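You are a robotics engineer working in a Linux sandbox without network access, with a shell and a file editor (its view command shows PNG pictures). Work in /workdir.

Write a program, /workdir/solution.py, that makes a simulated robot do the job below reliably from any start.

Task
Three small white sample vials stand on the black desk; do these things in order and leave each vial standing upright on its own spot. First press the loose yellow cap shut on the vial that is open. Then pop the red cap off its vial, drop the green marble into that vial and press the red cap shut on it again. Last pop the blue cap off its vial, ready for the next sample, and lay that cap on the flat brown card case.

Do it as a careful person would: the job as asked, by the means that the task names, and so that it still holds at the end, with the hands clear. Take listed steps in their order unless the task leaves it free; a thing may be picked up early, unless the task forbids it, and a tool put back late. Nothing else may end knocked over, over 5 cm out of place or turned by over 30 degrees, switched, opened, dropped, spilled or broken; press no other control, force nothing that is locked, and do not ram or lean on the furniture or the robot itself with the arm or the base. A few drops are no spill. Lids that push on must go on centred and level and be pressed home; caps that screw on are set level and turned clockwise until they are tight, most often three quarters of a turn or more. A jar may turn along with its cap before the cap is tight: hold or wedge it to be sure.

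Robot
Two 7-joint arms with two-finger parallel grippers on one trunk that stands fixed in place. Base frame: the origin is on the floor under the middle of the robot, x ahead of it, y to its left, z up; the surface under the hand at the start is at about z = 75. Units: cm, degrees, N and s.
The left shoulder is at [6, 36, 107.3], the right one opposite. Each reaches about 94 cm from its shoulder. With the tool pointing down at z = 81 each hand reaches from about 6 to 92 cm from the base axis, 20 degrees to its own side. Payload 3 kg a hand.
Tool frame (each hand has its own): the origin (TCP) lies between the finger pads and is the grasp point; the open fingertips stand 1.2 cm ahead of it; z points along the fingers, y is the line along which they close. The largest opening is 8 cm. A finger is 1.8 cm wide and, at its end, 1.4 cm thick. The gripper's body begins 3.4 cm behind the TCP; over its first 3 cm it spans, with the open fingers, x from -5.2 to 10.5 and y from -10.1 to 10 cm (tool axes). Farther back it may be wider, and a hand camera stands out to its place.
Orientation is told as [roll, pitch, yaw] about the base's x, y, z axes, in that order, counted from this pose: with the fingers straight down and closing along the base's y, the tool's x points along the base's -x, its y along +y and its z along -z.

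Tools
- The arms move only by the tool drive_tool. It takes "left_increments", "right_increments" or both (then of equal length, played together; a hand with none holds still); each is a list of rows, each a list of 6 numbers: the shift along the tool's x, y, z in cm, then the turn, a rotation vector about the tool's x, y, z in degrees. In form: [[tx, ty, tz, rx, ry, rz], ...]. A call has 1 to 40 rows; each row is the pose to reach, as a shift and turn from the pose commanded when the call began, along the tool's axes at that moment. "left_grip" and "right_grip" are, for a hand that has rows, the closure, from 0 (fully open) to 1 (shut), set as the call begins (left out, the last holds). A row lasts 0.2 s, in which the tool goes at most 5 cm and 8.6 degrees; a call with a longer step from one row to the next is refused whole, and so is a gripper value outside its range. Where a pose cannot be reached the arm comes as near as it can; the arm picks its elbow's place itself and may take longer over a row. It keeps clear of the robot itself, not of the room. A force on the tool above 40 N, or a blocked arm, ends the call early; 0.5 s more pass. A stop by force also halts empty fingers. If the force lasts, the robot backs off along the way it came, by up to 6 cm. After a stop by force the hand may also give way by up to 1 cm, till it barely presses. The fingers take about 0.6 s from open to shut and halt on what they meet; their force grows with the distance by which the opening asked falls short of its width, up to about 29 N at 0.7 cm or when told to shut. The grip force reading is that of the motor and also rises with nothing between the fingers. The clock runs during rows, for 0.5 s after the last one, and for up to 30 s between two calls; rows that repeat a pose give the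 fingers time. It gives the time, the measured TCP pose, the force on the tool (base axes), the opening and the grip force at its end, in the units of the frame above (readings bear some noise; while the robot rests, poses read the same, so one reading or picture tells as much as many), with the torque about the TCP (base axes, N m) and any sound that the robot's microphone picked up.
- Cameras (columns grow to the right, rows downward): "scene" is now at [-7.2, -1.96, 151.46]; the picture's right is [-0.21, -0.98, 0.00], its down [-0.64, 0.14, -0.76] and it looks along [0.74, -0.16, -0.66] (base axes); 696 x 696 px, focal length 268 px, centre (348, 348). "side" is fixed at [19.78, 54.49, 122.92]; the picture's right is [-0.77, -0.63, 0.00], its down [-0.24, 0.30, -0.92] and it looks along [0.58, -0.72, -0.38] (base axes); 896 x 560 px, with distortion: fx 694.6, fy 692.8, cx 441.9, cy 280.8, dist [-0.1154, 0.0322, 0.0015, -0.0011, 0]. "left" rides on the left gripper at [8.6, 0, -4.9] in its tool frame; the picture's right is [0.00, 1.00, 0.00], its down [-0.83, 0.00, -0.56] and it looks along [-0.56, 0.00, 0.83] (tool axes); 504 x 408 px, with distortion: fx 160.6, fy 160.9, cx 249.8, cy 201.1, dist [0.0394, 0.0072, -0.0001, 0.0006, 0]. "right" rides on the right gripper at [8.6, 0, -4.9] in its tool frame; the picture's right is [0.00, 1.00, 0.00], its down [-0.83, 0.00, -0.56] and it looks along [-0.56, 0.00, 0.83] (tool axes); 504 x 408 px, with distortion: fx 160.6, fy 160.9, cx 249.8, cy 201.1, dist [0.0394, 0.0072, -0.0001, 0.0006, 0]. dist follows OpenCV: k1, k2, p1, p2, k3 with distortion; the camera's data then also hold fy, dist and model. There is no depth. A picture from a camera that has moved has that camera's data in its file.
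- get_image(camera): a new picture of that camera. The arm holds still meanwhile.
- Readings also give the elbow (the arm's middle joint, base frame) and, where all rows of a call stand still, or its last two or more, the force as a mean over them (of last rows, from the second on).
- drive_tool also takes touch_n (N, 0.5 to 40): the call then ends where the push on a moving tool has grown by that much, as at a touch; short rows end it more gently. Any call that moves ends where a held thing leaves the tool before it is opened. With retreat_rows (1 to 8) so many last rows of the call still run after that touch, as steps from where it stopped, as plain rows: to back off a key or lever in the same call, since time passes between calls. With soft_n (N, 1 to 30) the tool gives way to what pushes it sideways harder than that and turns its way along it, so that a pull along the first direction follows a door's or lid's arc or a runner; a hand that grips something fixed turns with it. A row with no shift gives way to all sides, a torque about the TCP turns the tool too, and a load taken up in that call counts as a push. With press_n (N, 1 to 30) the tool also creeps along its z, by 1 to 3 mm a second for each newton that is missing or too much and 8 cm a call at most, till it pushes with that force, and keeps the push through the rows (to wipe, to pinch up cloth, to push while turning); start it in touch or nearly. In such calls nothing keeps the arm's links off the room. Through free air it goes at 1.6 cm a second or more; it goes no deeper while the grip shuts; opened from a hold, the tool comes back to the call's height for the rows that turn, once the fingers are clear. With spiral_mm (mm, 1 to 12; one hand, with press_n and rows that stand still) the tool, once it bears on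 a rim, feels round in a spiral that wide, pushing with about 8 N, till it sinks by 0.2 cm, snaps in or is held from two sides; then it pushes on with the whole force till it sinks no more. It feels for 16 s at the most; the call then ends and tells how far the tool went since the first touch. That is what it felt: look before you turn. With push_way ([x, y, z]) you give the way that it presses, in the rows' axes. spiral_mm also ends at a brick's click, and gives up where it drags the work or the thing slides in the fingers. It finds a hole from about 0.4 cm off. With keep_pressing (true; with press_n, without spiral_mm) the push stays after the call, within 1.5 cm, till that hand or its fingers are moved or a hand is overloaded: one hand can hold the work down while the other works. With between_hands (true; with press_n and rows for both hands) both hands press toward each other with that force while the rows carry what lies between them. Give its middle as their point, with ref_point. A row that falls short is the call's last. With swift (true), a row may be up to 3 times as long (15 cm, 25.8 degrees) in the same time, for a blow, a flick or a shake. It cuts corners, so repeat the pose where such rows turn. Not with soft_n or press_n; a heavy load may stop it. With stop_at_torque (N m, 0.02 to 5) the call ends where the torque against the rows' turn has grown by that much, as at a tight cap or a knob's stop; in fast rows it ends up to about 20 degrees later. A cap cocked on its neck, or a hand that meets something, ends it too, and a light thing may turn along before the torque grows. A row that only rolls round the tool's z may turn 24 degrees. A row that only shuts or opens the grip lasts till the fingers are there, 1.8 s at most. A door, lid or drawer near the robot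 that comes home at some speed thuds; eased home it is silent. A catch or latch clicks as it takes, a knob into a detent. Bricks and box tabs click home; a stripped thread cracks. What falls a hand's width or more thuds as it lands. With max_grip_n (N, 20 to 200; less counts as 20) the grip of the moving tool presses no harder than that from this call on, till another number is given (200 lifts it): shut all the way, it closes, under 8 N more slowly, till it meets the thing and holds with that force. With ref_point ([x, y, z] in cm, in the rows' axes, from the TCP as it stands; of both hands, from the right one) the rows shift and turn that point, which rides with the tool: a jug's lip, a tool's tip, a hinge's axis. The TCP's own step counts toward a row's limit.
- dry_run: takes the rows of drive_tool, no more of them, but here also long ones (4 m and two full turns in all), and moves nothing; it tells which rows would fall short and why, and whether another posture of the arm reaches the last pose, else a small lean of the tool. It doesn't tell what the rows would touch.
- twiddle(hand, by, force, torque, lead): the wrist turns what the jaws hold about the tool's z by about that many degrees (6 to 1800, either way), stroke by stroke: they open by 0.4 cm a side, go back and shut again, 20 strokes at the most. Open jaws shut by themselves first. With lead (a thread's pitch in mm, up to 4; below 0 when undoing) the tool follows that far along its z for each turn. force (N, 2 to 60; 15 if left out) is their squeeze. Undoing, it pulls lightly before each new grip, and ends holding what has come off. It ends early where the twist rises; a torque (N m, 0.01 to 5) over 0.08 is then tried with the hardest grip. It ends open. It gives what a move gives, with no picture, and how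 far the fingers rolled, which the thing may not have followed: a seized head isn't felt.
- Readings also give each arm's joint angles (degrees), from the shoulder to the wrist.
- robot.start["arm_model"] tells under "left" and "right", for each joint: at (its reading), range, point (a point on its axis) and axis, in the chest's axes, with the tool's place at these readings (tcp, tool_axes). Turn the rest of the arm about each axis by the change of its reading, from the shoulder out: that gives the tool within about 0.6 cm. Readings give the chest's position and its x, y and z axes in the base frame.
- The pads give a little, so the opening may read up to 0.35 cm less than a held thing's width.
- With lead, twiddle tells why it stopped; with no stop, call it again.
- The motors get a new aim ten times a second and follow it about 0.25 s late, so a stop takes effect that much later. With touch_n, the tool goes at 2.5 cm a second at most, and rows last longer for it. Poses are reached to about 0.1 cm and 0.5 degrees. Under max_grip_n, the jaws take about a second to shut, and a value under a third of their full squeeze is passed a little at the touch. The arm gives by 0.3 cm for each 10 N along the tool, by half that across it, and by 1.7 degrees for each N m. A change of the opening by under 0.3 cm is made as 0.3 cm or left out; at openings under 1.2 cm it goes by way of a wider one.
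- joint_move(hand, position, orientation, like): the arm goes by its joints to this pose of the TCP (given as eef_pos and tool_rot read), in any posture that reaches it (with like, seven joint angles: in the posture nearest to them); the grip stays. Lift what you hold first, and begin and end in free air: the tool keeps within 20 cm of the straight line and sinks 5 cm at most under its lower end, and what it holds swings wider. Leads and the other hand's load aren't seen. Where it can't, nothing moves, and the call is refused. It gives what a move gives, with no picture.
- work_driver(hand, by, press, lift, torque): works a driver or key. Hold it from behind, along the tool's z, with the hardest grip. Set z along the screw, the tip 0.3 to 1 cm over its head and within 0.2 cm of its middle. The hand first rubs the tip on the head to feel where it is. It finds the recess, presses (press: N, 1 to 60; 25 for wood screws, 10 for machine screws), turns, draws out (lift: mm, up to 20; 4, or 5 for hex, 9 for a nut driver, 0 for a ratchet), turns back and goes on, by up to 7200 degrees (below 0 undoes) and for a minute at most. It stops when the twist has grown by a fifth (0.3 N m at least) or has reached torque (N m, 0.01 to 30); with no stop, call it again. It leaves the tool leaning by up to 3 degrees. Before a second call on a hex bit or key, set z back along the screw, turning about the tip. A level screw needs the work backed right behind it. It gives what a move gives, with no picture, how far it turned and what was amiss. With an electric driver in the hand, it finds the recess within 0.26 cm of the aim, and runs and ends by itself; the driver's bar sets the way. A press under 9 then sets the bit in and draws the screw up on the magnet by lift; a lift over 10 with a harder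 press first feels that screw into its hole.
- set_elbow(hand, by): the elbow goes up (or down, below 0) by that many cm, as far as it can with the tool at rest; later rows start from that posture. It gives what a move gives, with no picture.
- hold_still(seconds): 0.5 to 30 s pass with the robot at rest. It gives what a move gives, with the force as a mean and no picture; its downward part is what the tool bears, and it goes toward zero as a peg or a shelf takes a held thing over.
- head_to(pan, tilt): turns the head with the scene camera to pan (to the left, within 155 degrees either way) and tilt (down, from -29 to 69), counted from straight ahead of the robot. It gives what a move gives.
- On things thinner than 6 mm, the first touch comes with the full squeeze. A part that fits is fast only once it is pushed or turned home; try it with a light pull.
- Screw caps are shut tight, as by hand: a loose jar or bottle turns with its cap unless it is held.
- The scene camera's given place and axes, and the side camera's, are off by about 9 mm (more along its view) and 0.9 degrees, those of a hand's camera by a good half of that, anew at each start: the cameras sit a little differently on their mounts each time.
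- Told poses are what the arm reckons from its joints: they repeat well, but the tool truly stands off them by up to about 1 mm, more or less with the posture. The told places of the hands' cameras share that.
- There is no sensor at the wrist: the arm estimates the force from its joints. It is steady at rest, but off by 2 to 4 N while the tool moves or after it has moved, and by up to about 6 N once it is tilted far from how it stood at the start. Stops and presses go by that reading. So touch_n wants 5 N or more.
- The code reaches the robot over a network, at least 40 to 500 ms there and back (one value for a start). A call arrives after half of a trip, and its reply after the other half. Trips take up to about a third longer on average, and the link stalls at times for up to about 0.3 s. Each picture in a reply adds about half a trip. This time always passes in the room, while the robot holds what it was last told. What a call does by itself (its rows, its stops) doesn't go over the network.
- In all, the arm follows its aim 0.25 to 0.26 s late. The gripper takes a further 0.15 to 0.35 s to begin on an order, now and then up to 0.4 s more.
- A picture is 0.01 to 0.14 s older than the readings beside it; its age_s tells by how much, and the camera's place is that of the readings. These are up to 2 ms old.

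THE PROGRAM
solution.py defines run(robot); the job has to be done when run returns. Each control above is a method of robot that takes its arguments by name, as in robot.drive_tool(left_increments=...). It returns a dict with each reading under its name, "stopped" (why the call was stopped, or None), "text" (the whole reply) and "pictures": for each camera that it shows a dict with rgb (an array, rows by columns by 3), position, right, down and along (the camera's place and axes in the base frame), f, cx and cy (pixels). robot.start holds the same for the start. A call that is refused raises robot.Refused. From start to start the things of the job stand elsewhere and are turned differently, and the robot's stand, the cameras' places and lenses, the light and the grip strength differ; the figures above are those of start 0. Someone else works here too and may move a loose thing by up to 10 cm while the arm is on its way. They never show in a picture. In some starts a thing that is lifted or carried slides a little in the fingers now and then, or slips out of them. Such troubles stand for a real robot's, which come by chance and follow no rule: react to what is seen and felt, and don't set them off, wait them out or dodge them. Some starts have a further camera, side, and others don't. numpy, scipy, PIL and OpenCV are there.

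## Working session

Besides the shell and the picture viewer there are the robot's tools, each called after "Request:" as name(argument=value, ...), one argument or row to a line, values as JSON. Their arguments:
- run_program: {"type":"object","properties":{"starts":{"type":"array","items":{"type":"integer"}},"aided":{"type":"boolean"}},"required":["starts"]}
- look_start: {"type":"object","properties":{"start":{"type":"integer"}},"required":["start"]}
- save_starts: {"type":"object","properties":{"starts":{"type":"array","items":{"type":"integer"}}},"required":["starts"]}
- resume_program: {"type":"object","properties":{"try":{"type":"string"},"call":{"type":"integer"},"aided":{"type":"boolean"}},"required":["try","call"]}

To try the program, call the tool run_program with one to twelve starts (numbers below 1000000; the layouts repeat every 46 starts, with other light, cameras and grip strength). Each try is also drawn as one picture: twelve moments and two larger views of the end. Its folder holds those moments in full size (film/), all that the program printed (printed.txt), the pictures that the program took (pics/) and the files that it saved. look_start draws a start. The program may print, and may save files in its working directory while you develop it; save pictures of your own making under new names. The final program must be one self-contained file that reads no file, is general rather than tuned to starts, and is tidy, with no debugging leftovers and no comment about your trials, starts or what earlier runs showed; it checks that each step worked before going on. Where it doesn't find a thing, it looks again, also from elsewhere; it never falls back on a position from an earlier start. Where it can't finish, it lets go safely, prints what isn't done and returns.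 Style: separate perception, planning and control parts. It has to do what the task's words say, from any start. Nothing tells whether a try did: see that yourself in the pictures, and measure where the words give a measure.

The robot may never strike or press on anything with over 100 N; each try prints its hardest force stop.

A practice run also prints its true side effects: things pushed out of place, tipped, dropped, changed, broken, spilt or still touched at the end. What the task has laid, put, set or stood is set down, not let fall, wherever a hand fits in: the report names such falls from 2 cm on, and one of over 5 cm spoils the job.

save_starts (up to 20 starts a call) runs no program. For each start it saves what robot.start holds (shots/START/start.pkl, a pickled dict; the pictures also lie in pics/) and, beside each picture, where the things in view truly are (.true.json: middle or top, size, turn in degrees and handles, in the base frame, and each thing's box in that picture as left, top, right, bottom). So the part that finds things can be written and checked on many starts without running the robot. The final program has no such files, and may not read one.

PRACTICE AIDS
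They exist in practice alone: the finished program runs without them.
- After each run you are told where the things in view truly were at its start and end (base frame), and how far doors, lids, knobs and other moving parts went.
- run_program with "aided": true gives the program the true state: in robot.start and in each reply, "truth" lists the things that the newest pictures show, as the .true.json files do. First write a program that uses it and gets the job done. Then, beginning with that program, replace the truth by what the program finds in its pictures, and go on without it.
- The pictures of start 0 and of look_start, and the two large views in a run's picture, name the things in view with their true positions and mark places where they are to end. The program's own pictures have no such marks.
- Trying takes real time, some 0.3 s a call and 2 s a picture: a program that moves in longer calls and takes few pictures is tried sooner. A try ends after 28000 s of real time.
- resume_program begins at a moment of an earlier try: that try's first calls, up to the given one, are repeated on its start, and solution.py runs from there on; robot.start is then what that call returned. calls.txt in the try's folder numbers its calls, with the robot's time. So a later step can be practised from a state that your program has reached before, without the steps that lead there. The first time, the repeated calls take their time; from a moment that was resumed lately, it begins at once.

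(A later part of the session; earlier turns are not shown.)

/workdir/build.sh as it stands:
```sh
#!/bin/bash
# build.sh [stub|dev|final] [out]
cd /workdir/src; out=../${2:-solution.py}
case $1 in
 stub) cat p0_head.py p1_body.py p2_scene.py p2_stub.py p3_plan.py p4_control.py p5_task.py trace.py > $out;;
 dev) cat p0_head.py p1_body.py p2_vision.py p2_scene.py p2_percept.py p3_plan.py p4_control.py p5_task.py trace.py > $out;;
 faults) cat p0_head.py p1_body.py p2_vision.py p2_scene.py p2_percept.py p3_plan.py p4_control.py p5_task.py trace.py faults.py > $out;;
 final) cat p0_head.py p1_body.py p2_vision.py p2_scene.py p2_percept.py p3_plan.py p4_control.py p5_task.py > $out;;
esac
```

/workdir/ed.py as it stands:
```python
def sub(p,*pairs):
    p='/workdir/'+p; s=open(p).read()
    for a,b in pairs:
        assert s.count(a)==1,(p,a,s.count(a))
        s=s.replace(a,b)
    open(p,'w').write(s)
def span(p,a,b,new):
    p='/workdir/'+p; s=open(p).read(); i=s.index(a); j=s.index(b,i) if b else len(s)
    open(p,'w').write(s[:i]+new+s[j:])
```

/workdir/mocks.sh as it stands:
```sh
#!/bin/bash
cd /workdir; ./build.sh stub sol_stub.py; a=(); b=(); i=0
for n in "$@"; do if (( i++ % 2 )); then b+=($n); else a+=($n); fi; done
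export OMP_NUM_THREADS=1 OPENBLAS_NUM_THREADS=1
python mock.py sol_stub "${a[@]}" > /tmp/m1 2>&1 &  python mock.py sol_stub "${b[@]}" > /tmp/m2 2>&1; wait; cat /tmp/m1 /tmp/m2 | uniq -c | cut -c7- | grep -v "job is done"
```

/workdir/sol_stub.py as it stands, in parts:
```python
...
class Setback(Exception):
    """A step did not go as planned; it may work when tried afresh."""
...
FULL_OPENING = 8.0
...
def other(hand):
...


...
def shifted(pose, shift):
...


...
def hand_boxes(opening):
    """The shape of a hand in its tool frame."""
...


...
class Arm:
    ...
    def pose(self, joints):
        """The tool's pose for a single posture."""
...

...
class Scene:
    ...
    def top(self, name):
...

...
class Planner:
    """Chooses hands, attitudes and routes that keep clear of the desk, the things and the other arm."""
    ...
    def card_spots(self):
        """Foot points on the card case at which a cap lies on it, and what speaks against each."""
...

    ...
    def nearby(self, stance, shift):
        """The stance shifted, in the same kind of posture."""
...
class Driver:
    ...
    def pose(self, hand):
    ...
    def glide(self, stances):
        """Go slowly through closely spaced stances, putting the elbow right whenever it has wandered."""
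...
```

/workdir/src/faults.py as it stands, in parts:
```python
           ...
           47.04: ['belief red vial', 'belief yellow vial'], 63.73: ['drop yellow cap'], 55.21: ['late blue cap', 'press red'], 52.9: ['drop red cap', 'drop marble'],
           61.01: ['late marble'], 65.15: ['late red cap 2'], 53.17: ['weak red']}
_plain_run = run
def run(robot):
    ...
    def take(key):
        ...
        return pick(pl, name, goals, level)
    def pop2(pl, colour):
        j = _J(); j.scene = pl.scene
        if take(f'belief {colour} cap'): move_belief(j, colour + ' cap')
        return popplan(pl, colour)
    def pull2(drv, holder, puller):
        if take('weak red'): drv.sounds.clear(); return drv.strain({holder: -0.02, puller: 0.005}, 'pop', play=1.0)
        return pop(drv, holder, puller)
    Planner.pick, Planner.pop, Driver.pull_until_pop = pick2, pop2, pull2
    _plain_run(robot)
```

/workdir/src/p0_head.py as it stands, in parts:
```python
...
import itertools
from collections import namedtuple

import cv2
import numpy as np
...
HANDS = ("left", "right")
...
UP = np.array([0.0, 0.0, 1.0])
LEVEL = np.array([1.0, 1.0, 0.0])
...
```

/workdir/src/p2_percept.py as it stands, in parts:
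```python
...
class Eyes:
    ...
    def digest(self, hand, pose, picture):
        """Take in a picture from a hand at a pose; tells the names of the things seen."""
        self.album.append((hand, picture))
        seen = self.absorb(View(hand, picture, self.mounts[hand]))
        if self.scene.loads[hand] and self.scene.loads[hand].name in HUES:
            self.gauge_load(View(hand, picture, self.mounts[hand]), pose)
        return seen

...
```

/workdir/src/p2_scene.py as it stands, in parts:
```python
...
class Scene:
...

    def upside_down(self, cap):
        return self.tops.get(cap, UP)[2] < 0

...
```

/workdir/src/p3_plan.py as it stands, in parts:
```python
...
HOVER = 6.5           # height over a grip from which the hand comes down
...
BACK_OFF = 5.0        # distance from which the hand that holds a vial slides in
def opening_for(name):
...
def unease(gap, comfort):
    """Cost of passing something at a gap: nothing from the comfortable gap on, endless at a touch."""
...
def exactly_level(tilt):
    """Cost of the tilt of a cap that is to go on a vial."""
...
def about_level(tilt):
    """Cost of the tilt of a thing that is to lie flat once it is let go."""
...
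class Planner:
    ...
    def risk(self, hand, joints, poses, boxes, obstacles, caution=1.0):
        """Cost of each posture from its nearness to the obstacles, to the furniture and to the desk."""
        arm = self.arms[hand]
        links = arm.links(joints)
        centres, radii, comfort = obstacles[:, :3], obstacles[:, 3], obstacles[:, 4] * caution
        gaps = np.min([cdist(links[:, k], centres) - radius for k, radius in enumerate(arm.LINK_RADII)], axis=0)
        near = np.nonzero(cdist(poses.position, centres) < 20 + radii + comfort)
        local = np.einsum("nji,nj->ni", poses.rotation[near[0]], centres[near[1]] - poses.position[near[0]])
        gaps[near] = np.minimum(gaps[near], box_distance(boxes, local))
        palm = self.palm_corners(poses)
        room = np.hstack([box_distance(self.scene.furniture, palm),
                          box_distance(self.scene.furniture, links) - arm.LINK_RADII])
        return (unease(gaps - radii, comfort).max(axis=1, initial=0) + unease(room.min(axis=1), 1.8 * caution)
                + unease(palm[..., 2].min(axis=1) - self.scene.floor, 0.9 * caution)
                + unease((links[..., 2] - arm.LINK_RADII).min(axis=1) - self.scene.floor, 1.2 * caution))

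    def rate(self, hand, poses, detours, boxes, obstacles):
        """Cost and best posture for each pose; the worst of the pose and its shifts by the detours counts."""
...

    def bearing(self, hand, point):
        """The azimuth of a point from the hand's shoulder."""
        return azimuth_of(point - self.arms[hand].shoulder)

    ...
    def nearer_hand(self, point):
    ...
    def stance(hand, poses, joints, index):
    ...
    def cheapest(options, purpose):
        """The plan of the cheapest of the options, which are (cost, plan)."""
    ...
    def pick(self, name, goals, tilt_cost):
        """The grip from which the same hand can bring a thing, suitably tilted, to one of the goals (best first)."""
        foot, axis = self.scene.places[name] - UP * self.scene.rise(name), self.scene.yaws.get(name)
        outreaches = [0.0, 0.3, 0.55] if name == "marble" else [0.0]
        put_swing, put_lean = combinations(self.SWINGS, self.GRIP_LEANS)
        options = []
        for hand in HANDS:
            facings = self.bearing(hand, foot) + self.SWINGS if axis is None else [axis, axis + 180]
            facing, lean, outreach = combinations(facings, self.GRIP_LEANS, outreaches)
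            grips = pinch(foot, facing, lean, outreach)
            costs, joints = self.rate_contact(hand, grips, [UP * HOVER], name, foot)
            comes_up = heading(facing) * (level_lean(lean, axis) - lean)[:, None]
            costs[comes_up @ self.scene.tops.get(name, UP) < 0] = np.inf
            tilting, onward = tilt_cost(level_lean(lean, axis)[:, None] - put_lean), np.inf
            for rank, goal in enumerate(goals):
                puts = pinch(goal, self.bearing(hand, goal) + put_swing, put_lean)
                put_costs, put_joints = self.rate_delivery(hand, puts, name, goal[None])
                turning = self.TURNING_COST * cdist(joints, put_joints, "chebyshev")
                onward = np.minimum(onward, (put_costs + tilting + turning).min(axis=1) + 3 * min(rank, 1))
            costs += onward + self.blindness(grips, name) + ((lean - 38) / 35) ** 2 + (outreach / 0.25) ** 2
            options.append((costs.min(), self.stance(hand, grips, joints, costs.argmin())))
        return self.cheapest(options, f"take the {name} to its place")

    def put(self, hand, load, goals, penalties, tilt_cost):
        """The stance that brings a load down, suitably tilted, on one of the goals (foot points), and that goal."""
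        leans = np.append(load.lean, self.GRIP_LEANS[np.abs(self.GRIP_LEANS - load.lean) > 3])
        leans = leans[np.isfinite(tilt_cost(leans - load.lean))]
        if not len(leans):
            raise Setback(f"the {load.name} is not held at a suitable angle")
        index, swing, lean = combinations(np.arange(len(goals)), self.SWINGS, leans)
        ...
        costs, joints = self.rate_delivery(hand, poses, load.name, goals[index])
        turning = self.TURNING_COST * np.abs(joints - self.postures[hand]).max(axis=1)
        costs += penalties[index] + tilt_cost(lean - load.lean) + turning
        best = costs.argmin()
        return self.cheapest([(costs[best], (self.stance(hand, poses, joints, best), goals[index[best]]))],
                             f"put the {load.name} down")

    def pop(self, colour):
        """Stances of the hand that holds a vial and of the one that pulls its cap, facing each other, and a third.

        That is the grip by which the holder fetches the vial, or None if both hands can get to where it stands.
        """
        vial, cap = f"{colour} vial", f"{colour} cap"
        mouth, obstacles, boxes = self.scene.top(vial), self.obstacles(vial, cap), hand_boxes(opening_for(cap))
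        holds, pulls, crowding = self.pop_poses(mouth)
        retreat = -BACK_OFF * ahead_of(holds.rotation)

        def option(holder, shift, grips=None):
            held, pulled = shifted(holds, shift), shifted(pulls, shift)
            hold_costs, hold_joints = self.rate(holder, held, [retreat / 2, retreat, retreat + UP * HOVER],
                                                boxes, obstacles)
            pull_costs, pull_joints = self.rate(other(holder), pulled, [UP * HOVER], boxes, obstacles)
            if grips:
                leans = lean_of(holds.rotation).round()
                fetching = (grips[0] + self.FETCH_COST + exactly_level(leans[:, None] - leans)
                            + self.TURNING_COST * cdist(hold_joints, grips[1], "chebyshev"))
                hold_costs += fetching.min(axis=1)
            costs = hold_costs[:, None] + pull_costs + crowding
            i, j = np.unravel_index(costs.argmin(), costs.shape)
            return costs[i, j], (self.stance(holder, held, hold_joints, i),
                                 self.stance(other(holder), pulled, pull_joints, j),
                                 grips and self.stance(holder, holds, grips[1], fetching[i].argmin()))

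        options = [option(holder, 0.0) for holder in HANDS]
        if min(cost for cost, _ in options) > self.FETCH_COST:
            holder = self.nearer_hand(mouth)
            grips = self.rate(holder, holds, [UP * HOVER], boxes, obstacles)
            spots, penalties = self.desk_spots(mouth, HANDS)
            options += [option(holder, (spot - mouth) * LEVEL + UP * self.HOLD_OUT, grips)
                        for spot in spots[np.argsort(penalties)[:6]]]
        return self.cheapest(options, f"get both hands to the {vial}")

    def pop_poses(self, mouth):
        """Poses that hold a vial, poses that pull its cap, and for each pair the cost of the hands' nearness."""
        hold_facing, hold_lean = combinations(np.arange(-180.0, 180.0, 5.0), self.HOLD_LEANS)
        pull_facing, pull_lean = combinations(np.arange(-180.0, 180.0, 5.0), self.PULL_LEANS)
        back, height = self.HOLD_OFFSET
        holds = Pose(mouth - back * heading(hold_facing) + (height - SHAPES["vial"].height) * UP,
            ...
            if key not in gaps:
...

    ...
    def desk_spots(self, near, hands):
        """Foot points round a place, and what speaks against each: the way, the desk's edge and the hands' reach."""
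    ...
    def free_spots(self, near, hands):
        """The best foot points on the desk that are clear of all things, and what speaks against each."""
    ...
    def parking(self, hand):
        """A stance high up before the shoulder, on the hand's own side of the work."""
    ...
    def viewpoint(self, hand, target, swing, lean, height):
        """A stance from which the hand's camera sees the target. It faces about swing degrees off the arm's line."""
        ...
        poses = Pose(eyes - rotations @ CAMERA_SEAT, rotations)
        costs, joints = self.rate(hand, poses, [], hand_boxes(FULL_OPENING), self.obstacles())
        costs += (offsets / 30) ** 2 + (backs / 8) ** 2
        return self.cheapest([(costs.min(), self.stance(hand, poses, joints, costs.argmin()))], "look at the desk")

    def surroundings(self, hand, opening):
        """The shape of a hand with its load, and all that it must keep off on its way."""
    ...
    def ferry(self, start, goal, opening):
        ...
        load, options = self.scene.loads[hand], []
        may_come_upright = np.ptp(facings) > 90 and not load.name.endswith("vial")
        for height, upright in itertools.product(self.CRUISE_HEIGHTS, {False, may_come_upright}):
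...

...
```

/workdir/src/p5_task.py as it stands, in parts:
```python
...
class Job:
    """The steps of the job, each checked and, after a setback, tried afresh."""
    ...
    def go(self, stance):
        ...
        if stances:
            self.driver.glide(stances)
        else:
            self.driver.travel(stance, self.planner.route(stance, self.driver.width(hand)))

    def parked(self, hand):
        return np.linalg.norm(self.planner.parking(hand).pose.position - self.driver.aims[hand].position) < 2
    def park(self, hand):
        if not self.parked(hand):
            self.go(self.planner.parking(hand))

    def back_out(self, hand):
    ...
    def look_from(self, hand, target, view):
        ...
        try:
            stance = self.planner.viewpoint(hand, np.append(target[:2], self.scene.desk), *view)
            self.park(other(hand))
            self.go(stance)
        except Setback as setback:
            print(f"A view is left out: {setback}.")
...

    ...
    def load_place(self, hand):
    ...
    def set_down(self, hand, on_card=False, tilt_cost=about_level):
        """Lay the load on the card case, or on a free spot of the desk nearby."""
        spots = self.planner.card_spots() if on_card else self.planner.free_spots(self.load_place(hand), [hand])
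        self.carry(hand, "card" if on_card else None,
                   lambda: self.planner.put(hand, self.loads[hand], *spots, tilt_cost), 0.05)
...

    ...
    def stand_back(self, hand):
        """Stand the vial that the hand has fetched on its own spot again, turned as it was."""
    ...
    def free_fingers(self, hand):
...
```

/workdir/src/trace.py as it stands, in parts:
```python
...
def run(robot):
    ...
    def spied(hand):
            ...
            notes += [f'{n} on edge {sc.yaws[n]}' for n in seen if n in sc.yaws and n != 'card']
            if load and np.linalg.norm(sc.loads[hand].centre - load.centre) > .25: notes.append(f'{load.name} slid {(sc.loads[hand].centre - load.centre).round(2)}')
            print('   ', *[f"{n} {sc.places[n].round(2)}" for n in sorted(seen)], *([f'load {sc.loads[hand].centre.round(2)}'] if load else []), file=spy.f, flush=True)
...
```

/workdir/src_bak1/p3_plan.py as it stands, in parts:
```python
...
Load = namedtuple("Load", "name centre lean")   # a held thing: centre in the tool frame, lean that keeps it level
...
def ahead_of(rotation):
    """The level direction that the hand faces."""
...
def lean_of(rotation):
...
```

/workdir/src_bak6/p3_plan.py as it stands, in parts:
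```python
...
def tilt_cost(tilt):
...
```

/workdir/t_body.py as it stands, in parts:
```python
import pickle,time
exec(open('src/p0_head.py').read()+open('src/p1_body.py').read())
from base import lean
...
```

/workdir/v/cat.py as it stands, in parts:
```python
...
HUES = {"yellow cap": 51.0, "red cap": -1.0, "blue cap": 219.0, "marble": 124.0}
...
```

```bash
cd /workdir; python - <<'E'
from ed import sub, span
span('src/p3_plan.py','    def pop(self, colour):','    def pop_poses','''    def pop(self, colour):
        """Stances of the hand that holds a vial and of the one that pulls its cap, facing each other, and a third.

        That is the grip by which the holder fetches the vial, or None if both hands can get to where it stands.
        """
        vial, cap = f"{colour} vial", f"{colour} cap"
        mouth, obstacles, boxes = self.scene.top(vial), self.obstacles(vial, cap), hand_boxes(opening_for(cap))
        holds, pulls, crowding = self.pop_poses(mouth)
        retreat = -BACK_OFF * ahead_of(holds.rotation)

        def option(holder, shift, errand=None):
            held, pulled = shifted(holds, shift), shifted(pulls, shift)
            hold_costs, hold_joints = self.rate(holder, held, [retreat / 2, retreat, retreat + UP * HOVER],
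                                                boxes, obstacles)
            pull_costs, pull_joints = self.rate(other(holder), pulled, [UP * HOVER], boxes, obstacles)
            if errand:
                grip_costs, grip_joints, put = errand
                leans = lean_of(holds.rotation).round()
                fetching = grip_costs + exactly_level(leans[:, None] - leans) + self.turning(hold_joints, grip_joints)
                hold_costs += self.FETCH_COST + fetching.min(axis=1)
                pull_costs += (about_level(lean_of(pulls.rotation) - lean_of(put.pose.rotation))
                               + 2 * self.turning(pull_joints, [put.joints])[:, 0])
            costs = hold_costs[:, None] + pull_costs + crowding
            i, j = np.unravel_index(costs.argmin(), costs.shape)
            return costs[i, j], (self.stance(holder, held, hold_joints, i),
                                 self.stance(other(holder), pulled, pull_joints, j),
                                 errand and self.stance(holder, holds, grip_joints, fetching[i].argmin()))

        options = [option(holder, 0.0) for holder in HANDS]
        if min(cost for cost, _ in options) > self.FETCH_COST:
            holder, (spots, penalties) = self.nearer_hand(mouth), self.desk_spots(mouth, HANDS)
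            load = Load(cap, (self.scene.places[cap] - pulls.position[0]) @ pulls.rotation[0], self.PULL_LEANS[0])
            with suppress(Setback):
                put = self.put(other(holder), load, *self.free_spots(mouth, HANDS), about_level)[0]
                errand = *self.rate(holder, holds, [UP * HOVER], boxes, obstacles), put
                options += [option(holder, (spot - mouth) * LEVEL + UP * self.HOLD_OUT, errand)
                            for spot in spots[np.argsort(penalties)[:6]]]
        return self.cheapest(options, f"get both hands to the {vial}")

''')
sub('src/p3_plan.py',
("""                turning = self.TURNING_COST * cdist(joints, put_joints, "chebyshev")
                onward = np.minimum(onward, (put_costs + tilting + turning).min(axis=1) + 3 * min(rank, 1))
""","""                ways = put_costs + tilting + self.turning(joints, put_joints)
                onward = np.minimum(onward, ways.min(axis=1) + 3 * min(rank, 1))
"""),
("""        turning = self.TURNING_COST * np.abs(joints - self.postures[hand]).max(axis=1)
        costs += penalties[index] + tilt_cost(lean - load.lean) + turning
""","""        costs += penalties[index] + tilt_cost(lean - load.lean) + self.turning([self.postures[hand]], joints)[0]
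"""),
("""    def bearing(self""","""    def turning(self, starts, ends):
        \"\"\"Cost of carrying something from each of some postures to each of some others.\"\"\"
        return self.TURNING_COST * cdist(starts, ends, "chebyshev")

    def bearing(self"""),
)
sub('src/p0_head.py',("from collections import namedtuple\n","from collections import namedtuple\nfrom contextlib import suppress\n"))
E
./mocks.sh 35 39 135 139 235 239
```

```text
1 --- 35 marble [62.7 70.  75.8] card [49.3 67.9 75.6]
1 pick l(-60,33); put l(-78,33); h7; put r(-7,48); pop l(-150,58) r(15,64) l(-145,58); h8; h8; put r(-7,51); h4; pick l(61,46); put l(91,46); h7; pick l(-109,24); put l(-137,24); h8; pop r(35,58) l(-130,64); put l(114,48); put l(114,48); h8
1 calls 244 robot time 328.7 cpu 92
1     {'tablet': (2.2, 'l', 'close_vial', 224), 'helmet': (9.6, 'l', 'open_vial/set_down', 317), 'monitor': (1.6, 'l', 'open_vial/set_down/go', 306)} []
1     cap on card [-0.  -0.   1.1] vial tilt 0.0 shift 0.08
1 --- 135 marble [52.8 54.9 75.8] card [61.3 60.  75.6]
1 pick l(-60,33); put l(-78,33); h7; put r(-7,48); pop l(-155,52) r(15,70) l(-150,52); h8; h6; put r(-7,51); h4; pick l(100,39); put l(115,42); h5; pick l(-109,24); put l(151,24); h8; pop r(35,58) l(-130,64); put l(89,51); put l(89,51); h6
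1 calls 241 robot time 326.9 cpu 91
1     {'tablet': (2.2, 'l', 'close_vial', 211), 'helmet': (10.6, 'l', 'open_vial', 144), 'monitor': (2.2, 'l', 'open_vial/go', 137)} []
1     cap on card [0.  0.  1.1] vial tilt 0.0 shift 0.08
1 --- 235 marble [61.9 31.2 75.8] card [55.4 57.1 75.6]
0 Setback: no way to move the left hand.
1 Not done: drop the marble into the red cap's vial; press the red cap shut; pop the blue cap off; lay the blue cap on the card case; see that the vials stand upright.
1 pick l(-60,24); put l(-66,24); h7; put r(-7,48); pop l(-155,52) r(15,70) l(115,52); h8; NOFERRY; NOFERRY; NOFERRY; NOFERRY; NOFERRY; NOFERRY; NOFERRY; NOFERRY; NOFERRY; NOFERRY; NOFERRY; NOFERRY; NOFERRY; NOFERRY; NOFERRY; NOFERRY; NOFERRY; NOFERRY; NOFERRY; NOFERRY; NOFERRY; NOFERRY; NOFERRY; NOFERRY; NOFERRY; NOFERRY; NOFERRY; NOFERRY; NOFERRY; NOFERRY; NOFERRY; NOFERRY; NOFERRY; NOFERRY; NOFERRY; NOFERRY; NOFERRY; NOFERRY; NOFERRY; NOFERRY; h14; NOFERRY
1 calls 113 robot time 165.8 cpu 87
1     {'tablet': (3.3, 'l', 'close_vial', 86), 'helmet': (16.9, 'l', 'park/go', 154), 'monitor': (1.2, 'l', 'open_vial/go', 120)} []
1     cap on card [ 7.8 13.7  3.9] vial tilt 52.0 shift 32.15
1 --- 39 marble [38.2 57.7 75.8] card [48.6 52.9 75.6]
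1 pick l(-161,0); put l(-133,0); h2; put r(-5,48); pop l(-180,52) r(10,70) l(-110,52); h6; h6; put r(-5,51); h8; pick l(148,24); put l(124,24); h7; pick l(-106,24); put l(-44,24); h8; pop r(5,58) l(165,64); put l(112,51); put l(112,51); h6
1 calls 243 robot time 320.1 cpu 86
1     {'tablet': (1.8, 'l', 'open_vial', 276), 'helmet': (5.5, 'l', 'open_vial/park/go', 160), 'monitor': (1.8, 'l', 'open_vial/go', 145)} []
1     cap on card [ 0.  -0.   1.1] vial tilt 0.0 shift 0.08
1 --- 139 marble [51.4 26.6 75.8] card [47.3 62.3 75.6]
1 pick l(-161,0); put l(-133,0); h2; put r(-5,48); pop l(-160,52) r(10,70) l(-170,52); h4; h4; put r(9,51); h8; pick l(102,-12); put l(148,0); h6; pick l(24,33); put l(88,33); h8; pop r(5,58) l(165,64); put l(99,48); put l(99,48); h6
1 calls 246 robot time 323.1 cpu 90
1     {'tablet': (1.8, 'l', 'open_vial', 276), 'helmet': (10.9, 'l', 'open_vial/set_down', 310), 'monitor': (1.5, 'l', 'open_vial/go', 144)} []
1     cap on card [ 0.  -0.   1.1] vial tilt 0.0 shift 0.08
1 --- 239 marble [47.2 36.2 75.8] card [55.1 47.9 75.6]
3 A view is left out: no way to move the right hand.
1 pick l(-53,39); put l(-73,39); h7; put r(-5,48); pop l(-160,52) r(10,70) l(-180,52); h4; h4; put r(9,51); h8; pick l(126,0); put l(148,12); h4; pick l(24,42); put l(88,42); h8; pop r(5,58) l(165,64); put l(92,51); put l(92,51); h13
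1 calls 229 robot time 299.4 cpu 99
1     {'tablet': (1.8, 'l', 'open_vial', 250), 'helmet': (13.4, 'l', 'open_vial', 133), 'monitor': (1.2, 'l', 'open_vial/go', 129)} []
1     cap on card [ 0.  -0.   1.1] vial tilt 0.0 shift 0.08
```

```bash
cd /workdir; python - <<'E'
from ed import sub, span
sub('src/p2_scene.py',
("""    def upside_down(self""","""    def carries_vial(self, hand):
        return bool(self.loads[hand]) and self.loads[hand].name.endswith("vial")

    def upside_down(self"""),
)
sub('src/p2_percept.py',
("        if self.scene.loads[hand] and self.scene.loads[hand].name in HUES:\n","        if self.scene.loads[hand] and not self.scene.carries_vial(hand):\n"),
)
sub('src/p3_plan.py',
("""not load.name.endswith("vial")""","""not self.scene.carries_vial(hand)"""),
("unease(room.min(axis=1), 1.8 * caution)","unease(room.min(axis=1), 2.5 * caution)"),
("""        costs, joints = self.rate(hand, poses, [], hand_boxes(FULL_OPENING), self.obstacles())
""","""        costs, joints = self.rate(hand, poses, [], *self.surroundings(hand, FULL_OPENING))
"""),
)
sub('src/p5_task.py',
("""            self.driver.glide(stances)
        else:
""","""            self.driver.glide(stances)
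        elif self.scene.carries_vial(hand):
            raise Setback(f"no way to carry the {self.loads[hand].name} upright")
        else:
"""),
("""        if not self.parked(hand):
            self.go(self.planner.parking(hand))
""","""        if not self.parked(hand) and not self.scene.carries_vial(hand):
            self.go(self.planner.parking(hand))
"""),
("""            stance = self.planner.viewpoint(hand, np.append(target[:2], self.scene.desk), *view)
            self.park(other(hand))
            self.go(stance)
""","""            self.park(other(hand))
            self.go(self.planner.viewpoint(hand, np.append(target[:2], self.scene.desk), *view))
"""),
("""        for hand in HANDS:
            self.free_fingers(hand)
            if self.loads[hand] and self.loads[hand].name.endswith("vial"):
                self.stand_back(hand)
        for hand in HANDS:
            if self.loads[hand]:
                self.park(other(hand))
                self.set_down(hand)
""","""        for hand in sorted(HANDS, key=self.scene.carries_vial, reverse=True):
            self.free_fingers(hand)
            if self.loads[hand]:
                self.park(other(hand))
                (self.stand_back if self.scene.carries_vial(hand) else self.set_down)(hand)
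"""),
)
E
./mocks.sh 35 39 135 139 235 239
```

```text
1 --- 35 marble [62.7 70.  75.8] card [49.3 67.9 75.6]
1 pick l(-60,33); put l(-78,33); h7; put r(-7,48); pop l(-150,58) r(15,64) l(-145,58); h8; h8; put r(-7,51); h4; pick l(61,46); put l(91,46); h7; pick l(-109,24); put l(-137,24); h8; pop r(35,58) l(-130,64); put l(114,48); put l(114,48); h8
1 calls 244 robot time 328.7 cpu 88
1     {'tablet': (2.2, 'l', 'close_vial', 224), 'helmet': (9.6, 'l', 'open_vial/set_down', 317), 'monitor': (1.6, 'l', 'open_vial/set_down/go', 306)} []
1     cap on card [-0.  -0.   1.1] vial tilt 0.0 shift 0.08
1 --- 135 marble [52.8 54.9 75.8] card [61.3 60.  75.6]
1 pick l(-60,33); put l(-78,33); h7; put r(-7,48); pop l(-155,52) r(15,70) l(-150,52); h8; h6; put r(-7,51); h4; pick l(100,39); put l(115,42); h5; pick l(-109,24); put l(151,24); h8; pop r(35,58) l(-130,64); put l(89,51); put l(89,51); h6
1 calls 241 robot time 326.9 cpu 88
1     {'tablet': (2.2, 'l', 'close_vial', 211), 'helmet': (10.6, 'l', 'open_vial', 144), 'monitor': (2.2, 'l', 'open_vial/go', 137)} []
1     cap on card [0.  0.  1.1] vial tilt 0.0 shift 0.08
1 --- 235 marble [61.9 31.2 75.8] card [55.4 57.1 75.6]
1 Setback: no way to carry the red vial upright.
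9 Setback: no way to put the red cap down.
1 Not done: drop the marble into the red cap's vial; press the red cap shut; pop the blue cap off; lay the blue cap on the card case; see that the vials stand upright.
1 pick l(-60,24); put l(-66,24); h7; put r(-7,48); pop l(-155,52) r(15,70) l(115,52); h8; NOFERRY; NOFERRY; h8
1 calls 125 robot time 177.9 cpu 275
1     {'tablet': (3.3, 'l', 'close_vial', 86), 'helmet': (20.2, 'l', 'recover', 170), 'monitor': (0.9, 'l', 'recover/go', 157)} []
1     cap on card [ 7.8 13.7  3.9] vial tilt 0.0 shift 0.08
1 --- 39 marble [38.2 57.7 75.8] card [48.6 52.9 75.6]
1 pick l(-161,0); put l(-133,0); h2; put r(-5,48); pop l(-160,52) r(15,70) l(-110,52); h4; h4; put r(9,51); h8; pick l(148,24); put l(124,24); h7; pick l(24,24); put l(64,24); h8; pop r(5,58) l(165,64); put l(112,51); put l(112,51); h6
1 calls 235 robot time 306.0 cpu 83
1     {'tablet': (1.8, 'l', 'open_vial', 262), 'helmet': (5.5, 'l', 'open_vial/park/go', 153), 'monitor': (2.2, 'l', 'open_vial/set_down/go', 287)} []
1     cap on card [ 0.  -0.   1.1] vial tilt 0.0 shift 0.08
1 --- 139 marble [51.4 26.6 75.8] card [47.3 62.3 75.6]
1 pick l(-161,0); put l(-133,0); h2; put r(-5,48); pop l(-155,52) r(15,70) l(-165,52); h4; h4; put r(9,51); h8; pick l(102,-12); put l(148,0); h6; pick l(24,33); put l(88,33); h8; pop r(5,58) l(165,64); put l(99,48); put l(99,48); h6
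1 calls 244 robot time 319.3 cpu 87
1     {'tablet': (1.8, 'l', 'open_vial', 272), 'helmet': (10.9, 'l', 'open_vial/set_down', 306), 'monitor': (2.2, 'l', 'open_vial', 294)} []
1     cap on card [ 0.  -0.   1.1] vial tilt 0.0 shift 0.08
1 --- 239 marble [47.2 36.2 75.8] card [55.1 47.9 75.6]
1 pick l(-53,39); put l(-73,39); h7; put r(-5,48); pop l(-155,52) r(15,70) l(-180,52); h4; h4; put r(9,51); h8; pick l(126,0); put l(148,12); h4; pick l(24,42); put l(88,42); h8; pop r(5,58) l(165,64); put l(92,51); put l(92,51); h13
1 calls 238 robot time 311.8 cpu 94
1     {'tablet': (1.8, 'l', 'open_vial', 262), 'helmet': (13.4, 'l', 'open_vial', 146), 'monitor': (1.4, 'l', 'open_vial/go', 141)} []
1     cap on card [ 0.  -0.   1.1] vial tilt 0.0 shift 0.08
```

```bash
cd /workdir; python - <<'E'
from ed import sub, span
sub('src/p5_task.py',
("""        \"\"\"Lay the load on the card case, or on a free spot of the desk nearby.\"\"\"
        spots = self.planner.card_spots() if on_card else self.planner.free_spots(self.load_place(hand), [hand])
""","""        \"\"\"Lay the load on the card case, or on a free spot of the desk near where it came from.\"\"\"
        origin = self.scene.last_places[self.loads[hand].name]
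        spots = self.planner.card_spots() if on_card else self.planner.free_spots(origin, [hand])
"""))
sub('src/faults.py',
("53.17: ['weak red']}","53.17: ['weak red'], 55.78: ['flip yellow'], 60.53: ['flip red']}"),
("    Planner.pick, Planner.pop,","""    close = Job.close_vial
    def close2(job, colour):
        if take('flip ' + colour): job.scene.tops[colour + ' cap'] = -UP; job.doubtful.add(colour + ' cap')
        close(job, colour)
    Job.close_vial = close2
    Planner.pick, Planner.pop,"""))
sub('src/trace.py',
("""            if load and np.linalg""","""            notes += [f"lid tilt {t['tilt']}" for t in r.get('truth', []) if 'lid' in t['name'] and t['tilt'] > 60 and 'let_go' in spy.where]
            if load and np.linalg"""))
E
./mocks.sh 235 26 | cut -c1-400; ./build.sh faults
```

```text
1 --- 235 marble [61.9 31.2 75.8] card [55.4 57.1 75.6]
1 Setback: no way to carry the red vial upright.
1 pick l(-60,24); put l(-66,24); h7; put r(-7,48); pop l(-155,52) r(15,70) l(115,52); h8; NOFERRY; NOFERRY; h8; put r(-7,51); h13; pick l(-71,33); put l(115,39); h5; pick l(-109,24); put l(139,24); h8; pop r(35,58) l(-130,64); put l(100,51); put l(100,51); h6
1 calls 264 robot time 386.6 cpu 73
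1     {'tablet': (2.2, 'l', 'close_vial', 269), 'helmet': (17.2, 'l', 'open_vial/go', 297), 'monitor': (0.9, 'l', 'recover/go', 157)} []
1     cap on card [-0.   1.4  1.1] vial tilt 0.0 shift 0.08
1 --- 26 marble [86.4  6.2 75.8] card [96.   2.4 75.6]
9 Setback: no way to take the blue cap to its place.
1 Not done: lay the blue cap on the card case; see that the vials stand upright.
1 pick r(-38,33); put r(-83,33); h7; pop l(-80,58) r(85,64); put r(42,44); h6; pick l(10,39); put l(40,33); h7; pick r(42,42); put r(47,42); h7; pop l(-45,58) r(120,64); put r(103,44); h6
1 calls 242 robot time 314.4 cpu 64
1     {'tablet': (2.5, 'r', 'close_vial', 86), 'helmet': (1.8, 'l', 'open_vial', 151), 'monitor': (1.9, 'r', 'open_vial/set_down/go', 297)} []
1     cap on card [-9.2 19.2 -0.1] vial tilt 0.0 shift 0.00
```

Request:
run_program(
  starts=[35,39,32,0],
  aided=true,
)

```text
start 35: the program ran to its end; ended at 260 s after 149 calls; force stops 0; side effects: none; picture: runs/024_start35/film.png
truly, at the start (base frame, cm): sample vial middle [53.0, 36.0, 77.0], turned -90.0 degrees; sample vial middle [46.0, 55.0, 77.0], turned -90.0 degrees; marble middle [62.7, 70.0, 75.8], turned -175.0 degrees; sample top [46.0, 55.0, 75.4], turned -90.0 degrees; sample vial middle [46.5, 44.0, 77.0], turned -90.0 degrees; card case middle [49.3, 67.9, 75.6], turned -142.0 degrees; tablet wake button middle [59.1, 5.4, 94.9], slid to -0.0 (shut 0.0, open 0.3); sample vial lid middle [46.0, 55.0, 79.5], turned -90.0 degrees; sample vial lid middle [46.5, 44.0, 79.5], turned -90.0 degrees; tablet middle [54.4, 11.5, 85.1], turned -76.0 degrees; sample vial lid middle [59.0, 42.0, 75.4], turned -90.0 degrees; monitor middle [78.0, 42.4, 98.2], turned -92.0 degrees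; skate helmet middle [35.0, 86.5, 81.7], turned -90.0 degrees; computer backup button middle [72.0, 78.8, 92.2], slid to -0.0 (shut 0.0, open 0.3); monitor power button middle [71.7, 33.6, 76.5], slid to -0.0 (shut 0.0, open 0.3)
truly, at the end (base frame, cm): sample vial middle [53.0, 36.0, 77.0], turned -90.0 degrees; sample vial middle [45.9, 55.1, 77.0], turned -90.0 degrees; marble middle [62.7, 70.0, 75.8], turned -175.0 degrees; sample top [45.9, 55.1, 75.4], turned -90.0 degrees; sample vial middle [46.5, 44.0, 77.0], turned -90.0 degrees; card case middle [49.3, 67.9, 75.6], turned -142.0 degrees; sample vial lid middle [45.7, 31.0, 75.4], turned -122.0 degrees; sample vial lid middle [53.0, 36.0, 79.5], turned -108.0 degrees; sample vial lid middle [46.5, 44.0, 79.5], turned -90.0 degrees; tablet middle [54.4, 11.5, 85.1], turned -76.0 degrees; monitor power button middle [71.7, 33.6, 76.5], slid to -0.0 (shut 0.0, open 0.3); tablet wake button middle [59.1, 5.4, 94.9], slid to -0.0 (shut 0.0, open 0.3); skate helmet middle [35.0, 86.5, 81.7], turned -90.0 degrees; monitor middle [78.0, 42.4, 98.2], turned -92.0 degrees; computer backup button middle [72.0, 78.8, 92.2], slid to -0.0 (shut 0.0, open 0.3)
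truly, parts that move: tablet wake button slides from 0 (shut) to 3 (open) mm: -0 at the start, -0 to -0 on the way, -0 at the end; computer backup button slides from 0 (shut) to 3 (open) mm: -0 at the start, -0 to -0 on the way, -0 at the end; monitor power button slides from 0 (shut) to 3 (open) mm: -0 at the start, -0 to -0 on the way, -0 at the end; computer power button slides from 0 (shut) to 3 (open) mm: -0 at the start, -0 to -0 on the way, -0 at the end
faults set()
Setback: a move was refused (it found no way there; nothing moved).
Setback: a move was refused (it found no way there; nothing moved).
Setback: a move was refused (it found no way there; nothing moved).
Setback: a move was refused (it found no way there; nothing moved).
Setback: a move was refused (it found no way there; nothing moved).
Setback: a move was refused (it found no way there; nothing moved).
Setback: a move was refused (it found no way there; nothing moved).
Setback: a move was refused (it found no way there; nothing moved).
Setback: a move was refused (it found no way there; nothing moved).
Setback: a move was refused (it found no way there; nothing moved).
Not done: drop the marble into the red cap's vial; press the red cap shut; pop the blue cap off; lay the blue cap on the card case; see that the vials stand upright.
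pick l(-59,33); put l(-78,33); h7; put r(-7,48); pop l(-150,58) r(15,64) l(-140,58); h8; h8; put r(-7,51); h8; pick l(61,48); pick l(61,48); pick l(61,48); pick l(61,48); pick l(61,48); pick l(61,48); pick l(61,48); pick l(61,48); pick l(61,48)
calls 149 robot time 214.4 cpu 81

start 39: the program ran to its end; ended at 783 s after 464 calls; force stops 0; side effects: none; picture: runs/024_start39/film.png
truly, at the start (base frame, cm): sample vial middle [48.0, 31.0, 77.0], turned -90.0 degrees; sample vial middle [41.0, 50.0, 77.0], turned -90.0 degrees; marble middle [38.2, 57.7, 75.8], turned 96.0 degrees; sample top [41.0, 50.0, 75.4], turned -90.0 degrees; sample vial middle [41.5, 39.0, 77.0], turned -90.0 degrees; card case middle [48.6, 52.9, 75.6], turned -25.0 degrees; tablet wake button middle [54.1, 0.4, 94.9], slid to -0.0 (shut 0.0, open 0.3); tablet middle [49.4, 6.5, 85.1], turned -76.0 degrees; sample vial lid middle [41.0, 50.0, 79.5], turned -90.0 degrees; sample vial lid middle [41.5, 39.0, 79.5], turned -90.0 degrees; monitor middle [73.0, 37.4, 98.2], turned -92.0 degrees; sample vial lid middle [54.0, 37.0, 75.4], turned -90.0 degrees; computer backup button middle [67.0, 73.8, 92.2], slid to -0.0 (shut 0.0, open 0.3); monitor power button middle [66.7, 28.6, 76.5], slid to -0.0 (shut 0.0, open 0.3); computer power button middle [63.0, 84.8, 92.3], slid to -0.0 (shut 0.0, open 0.3); skate helmet middle [30.0, 81.5, 81.7], turned -90.0 degrees
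truly, at the end (base frame, cm): sample vial middle [47.9, 30.9, 77.0], turned -89.0 degrees; sample vial middle [40.7, 50.0, 77.0], turned -104.0 degrees; marble middle [40.7, 50.1, 76.2], turned 72.0 degrees; sample top [40.7, 50.0, 75.4], turned -104.0 degrees; sample vial middle [41.5, 39.0, 77.0], turned -90.0 degrees; card case middle [48.6, 52.9, 75.6], turned -25.0 degrees; sample vial lid middle [40.7, 50.0, 79.5], turned -172.0 degrees; sample vial lid middle [41.5, 39.0, 79.5], turned -90.0 degrees; tablet wake button middle [54.1, 0.4, 94.9], slid to -0.0 (shut 0.0, open 0.3); computer backup button middle [67.0, 73.8, 92.2], slid to -0.0 (shut 0.0, open 0.3); skate helmet middle [30.0, 81.5, 81.7], turned -90.0 degrees; monitor middle [73.0, 37.4, 98.2], turned -92.0 degrees; sample vial lid middle [47.9, 30.9, 79.5], turned -62.0 degrees
truly, parts that move: tablet wake button slides from 0 (shut) to 3 (open) mm: -0 at the start, -0 to -0 on the way, -0 at the end; computer backup button slides from 0 (shut) to 3 (open) mm: -0 at the start, -0 to -0 on the way, -0 at the end; monitor power button slides from 0 (shut) to 3 (open) mm: -0 at the start, -0 to -0 on the way, -0 at the end; computer power button slides from 0 (shut) to 3 (open) mm: -0 at the start, -0 to -0 on the way, -0 at the end
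faults set()
Setback: a move was refused (it found no way there; nothing moved).
Setback: a move was refused (it found no way there; nothing moved).
Setback: a move was refused (it found no way there; nothing moved).
Setback: a move was refused (it found no way there; nothing moved).
Setback: a move was refused (it found no way there; nothing moved).
look 39 red cap off [ 0.   0.  -0.6]
Setback: a move was refused (it found no way there; nothing moved).
Setback: a move was refused (it found no way there; nothing moved).
Setback: a move was refused (it found no way there; nothing moved).
Setback: a move was refused (it found no way there; nothing moved).
Setback: a move was refused (it found no way there; nothing moved).
Setback: a move was refused (it found no way there; nothing moved).
Setback: a move was refused (it found no way there; nothing moved).
Setback: a move was refused (it found no way there; nothing moved).
Setback: a move was refused (it found no way there; nothing moved).
Not done: pop the blue cap off; lay the blue cap on the card case; see that the vials stand upright.
pick l(-161,0); put l(-133,-0); h2; put r(19,48); pop l(-155,52) r(15,70) l(-115,52); h4; h4; put r(19,48); pop l(-150,52) r(15,70) l(-115,52); h4; h4; put r(20,46); pop l(-155,52) r(15,70) l(-115,52); h4; h4; put r(20,46); pop l(-150,52) r(15,70) l(-115,52); h4; h4; put r(20,46); pop l(-155,52) r(15,70) l(-115,52); h4; h4; put r(20,46); pop l(-90,52) r(85,70) l(-35,52); h4; h4; put r(20,46); NOFERRY; pick l(148,24); put l(124,24); h7; pick l(24,48); put l(76,48); h8; pop r(5,58) l(165,64); pop r(5,58) l(165,64); pop r(5,58) l(165,64); pop r(15,58) l(-165,58); pop r(5,58) l(165,64); pop r(15,58) l(-165,58); pop r(15,58) l(-140,64); pop r(5,58) l(165,64); pop r(15,58) l(-165,58)
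calls 464 robot time 782.6 cpu 169

start 32: the program ran to its end; ended at 322 s after 169 calls; force stops 0; side effects: none; picture: runs/024_start32/film.png
truly, at the start (base frame, cm): sample vial middle [59.4, -8.5, 77.0], turned -135.0 degrees; sample vial middle [67.9, 9.9, 77.0], turned -135.0 degrees; marble middle [68.2, -3.7, 75.8], turned -138.0 degrees; sample top [67.9, 9.9, 75.4], turned -135.0 degrees; sample vial middle [60.5, 1.8, 77.0], turned -135.0 degrees; card case middle [86.5, 14.3, 75.6], turned -130.0 degrees; tablet wake button middle [42.1, -34.4, 94.9], slid to -0.0 (shut 0.0, open 0.3); tablet middle [43.0, -26.8, 85.1], turned -121.0 degrees; monitor middle [81.6, -21.6, 98.2], turned -137.0 degrees; monitor power button middle [71.0, -23.4, 76.5], slid to -0.0 (shut 0.0, open 0.3); sample vial lid middle [60.5, 1.8, 79.5], turned -135.0 degrees; sample vial lid middle [67.9, -8.5, 75.4], turned -135.0 degrees; sample vial lid middle [67.9, 9.9, 79.5], turned -135.0 degrees; skate helmet middle [82.4, 40.0, 81.7], turned -135.0 degrees; old phone middle [87.0, 38.9, 133.6], turned -120.0 degrees
truly, at the end (base frame, cm): sample vial middle [59.3, -8.4, 77.0], turned -135.0 degrees; sample vial middle [67.9, 9.9, 77.0], turned -135.0 degrees; marble middle [68.2, -3.7, 75.8], turned -138.0 degrees; sample top [67.9, 9.9, 75.4], turned -135.0 degrees; sample vial middle [60.5, 1.8, 77.0], turned -135.0 degrees; card case middle [86.5, 14.3, 75.6], turned -130.0 degrees; tablet wake button middle [42.1, -34.4, 94.9], slid to -0.0 (shut 0.0, open 0.3); tablet middle [43.0, -26.8, 85.1], turned -121.0 degrees; monitor middle [81.6, -21.6, 98.2], turned -137.0 degrees; monitor power button middle [71.0, -23.4,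 76.5], slid to -0.0 (shut 0.0, open 0.3); sample vial lid middle [67.9, 9.9, 79.5], turned -135.0 degrees
truly, parts that move: tablet wake button slides from 0 (shut) to 3 (open) mm: -0 at the start, -0 to -0 on the way, -0 at the end; monitor power button slides from 0 (shut) to 3 (open) mm: -0 at the start, -0 to -0 on the way, -0 at the end; computer backup button slides from 0 (shut) to 3 (open) mm: -0 at the start, -0 to -0 on the way, -0 at the end; computer power button slides from 0 (shut) to 3 (open) mm: -0 at the start, -0 to -0 on the way, -0 at the end
faults {'flip yellow'}
FAULT flip yellow
look 14 lid tilt 180
Setback: the place of the yellow cap is not known.
Setback: the yellow cap did not snap shut.
look 23 lid tilt 180
look 28 yellow cap on edge 48.0; lid tilt 97
Setback: no way to take the yellow cap to its place.
look 29 yellow cap on edge 48.0
Setback: no way to take the yellow cap to its place.
look 30 yellow cap on edge 48.0
Setback: no way to take the yellow cap to its place.
look 31 yellow cap on edge 48.0
Setback: no way to take the yellow cap to its place.
look 32 yellow cap on edge 48.0
Setback: no way to take the yellow cap to its place.
look 33 yellow cap on edge 48.0
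Setback: no way to take the yellow cap to its place.
look 34 yellow cap on edge 48.0
Setback: no way to take the yellow cap to its place.
look 35 yellow cap on edge 48.0
Not done: press the yellow cap shut; pop the red cap off; drop the marble into the red cap's vial; press the red cap shut; pop the blue cap off; lay the blue cap on the card case; see that the vials stand upright.
pick l(-90,46); put l(159,-33); h4; pick l(-105,24); put l(-94,24); h5; put l(-81,24); h4; pick r(83,48); put r(-133,-33); h4
calls 169 robot time 321.7 cpu 83

start 0: the program ran to its end; ended at 448 s after 268 calls; force stops 0; side effects: none; picture: runs/024_start0/film.png
truly, at the start (base frame, cm): sample vial middle [66.5, -8.5, 77.0], turned -135.0 degrees; sample vial middle [75.0, 9.9, 77.0], turned -135.0 degrees; marble middle [89.2, 16.4, 75.8], turned 146.0 degrees; sample top [75.0, 9.9, 75.4], turned -135.0 degrees; sample vial middle [67.5, 1.8, 77.0], turned -135.0 degrees; card case middle [86.1, -0.8, 75.6], turned -106.0 degrees; tablet wake button middle [49.2, -34.4, 94.9], slid to -0.0 (shut 0.0, open 0.3); tablet middle [50.1, -26.8, 85.1], turned -121.0 degrees; sample vial lid middle [75.0, 9.9, 79.5], turned -135.0 degrees; sample vial lid middle [67.5, 1.8, 79.5], turned -135.0 degrees; monitor middle [88.7, -21.6, 98.2], turned -137.0 degrees; skate helmet middle [89.4, 40.0, 81.7], turned -135.0 degrees; monitor power button middle [78.0, -23.4, 76.5], slid to -0.0 (shut 0.0, open 0.3); sample vial lid middle [75.0, -8.5, 75.4], turned -135.0 degrees
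truly, at the end (base frame, cm): sample vial middle [66.4, -8.4, 77.0], turned -135.0 degrees; sample vial middle [75.0, 9.8, 77.0], turned -136.0 degrees; marble middle [75.0, 9.8, 76.2], turned 177.0 degrees; sample top [75.0, 9.8, 75.4], turned -136.0 degrees; sample vial middle [67.5, 1.7, 77.0], turned -135.0 degrees; card case middle [86.1, -0.7, 75.6], turned -106.0 degrees; tablet wake button middle [49.2, -34.4, 94.9], slid to -0.0 (shut 0.0, open 0.3); tablet middle [50.1, -26.8, 85.1], turned -121.0 degrees; sample vial lid middle [66.4, -8.4, 79.5], turned -168.0 degrees
truly, parts that move: tablet wake button slides from 0 (shut) to 3 (open) mm: -0 at the start, -0 to -0 on the way, -0 at the end; monitor power button slides from 0 (shut) to 3 (open) mm: -0 at the start, -0 to -0 on the way, -0 at the end; computer backup button slides from 0 (shut) to 3 (open) mm: -0 at the start, -0 to -0 on the way, -0 at the end; computer power button slides from 0 (shut) to 3 (open) mm: -0 at the start, -0 to -0 on the way, -0 at the end
faults {'flip red'}
FAULT flip red
The job is done.
pick r(-44,24); put r(-77,24); h7; pop l(-80,58) r(85,64); put r(35,46); h7; pick l(29,48); put l(57,44); h7; pick l(30,46); put l(156,-33); NOFERRY; pick l(23,44); put l(45,44); h7; pop l(-45,58) r(120,64); put r(42,51); put r(42,51); h8
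calls 268 robot time 448.2 cpu 65
```

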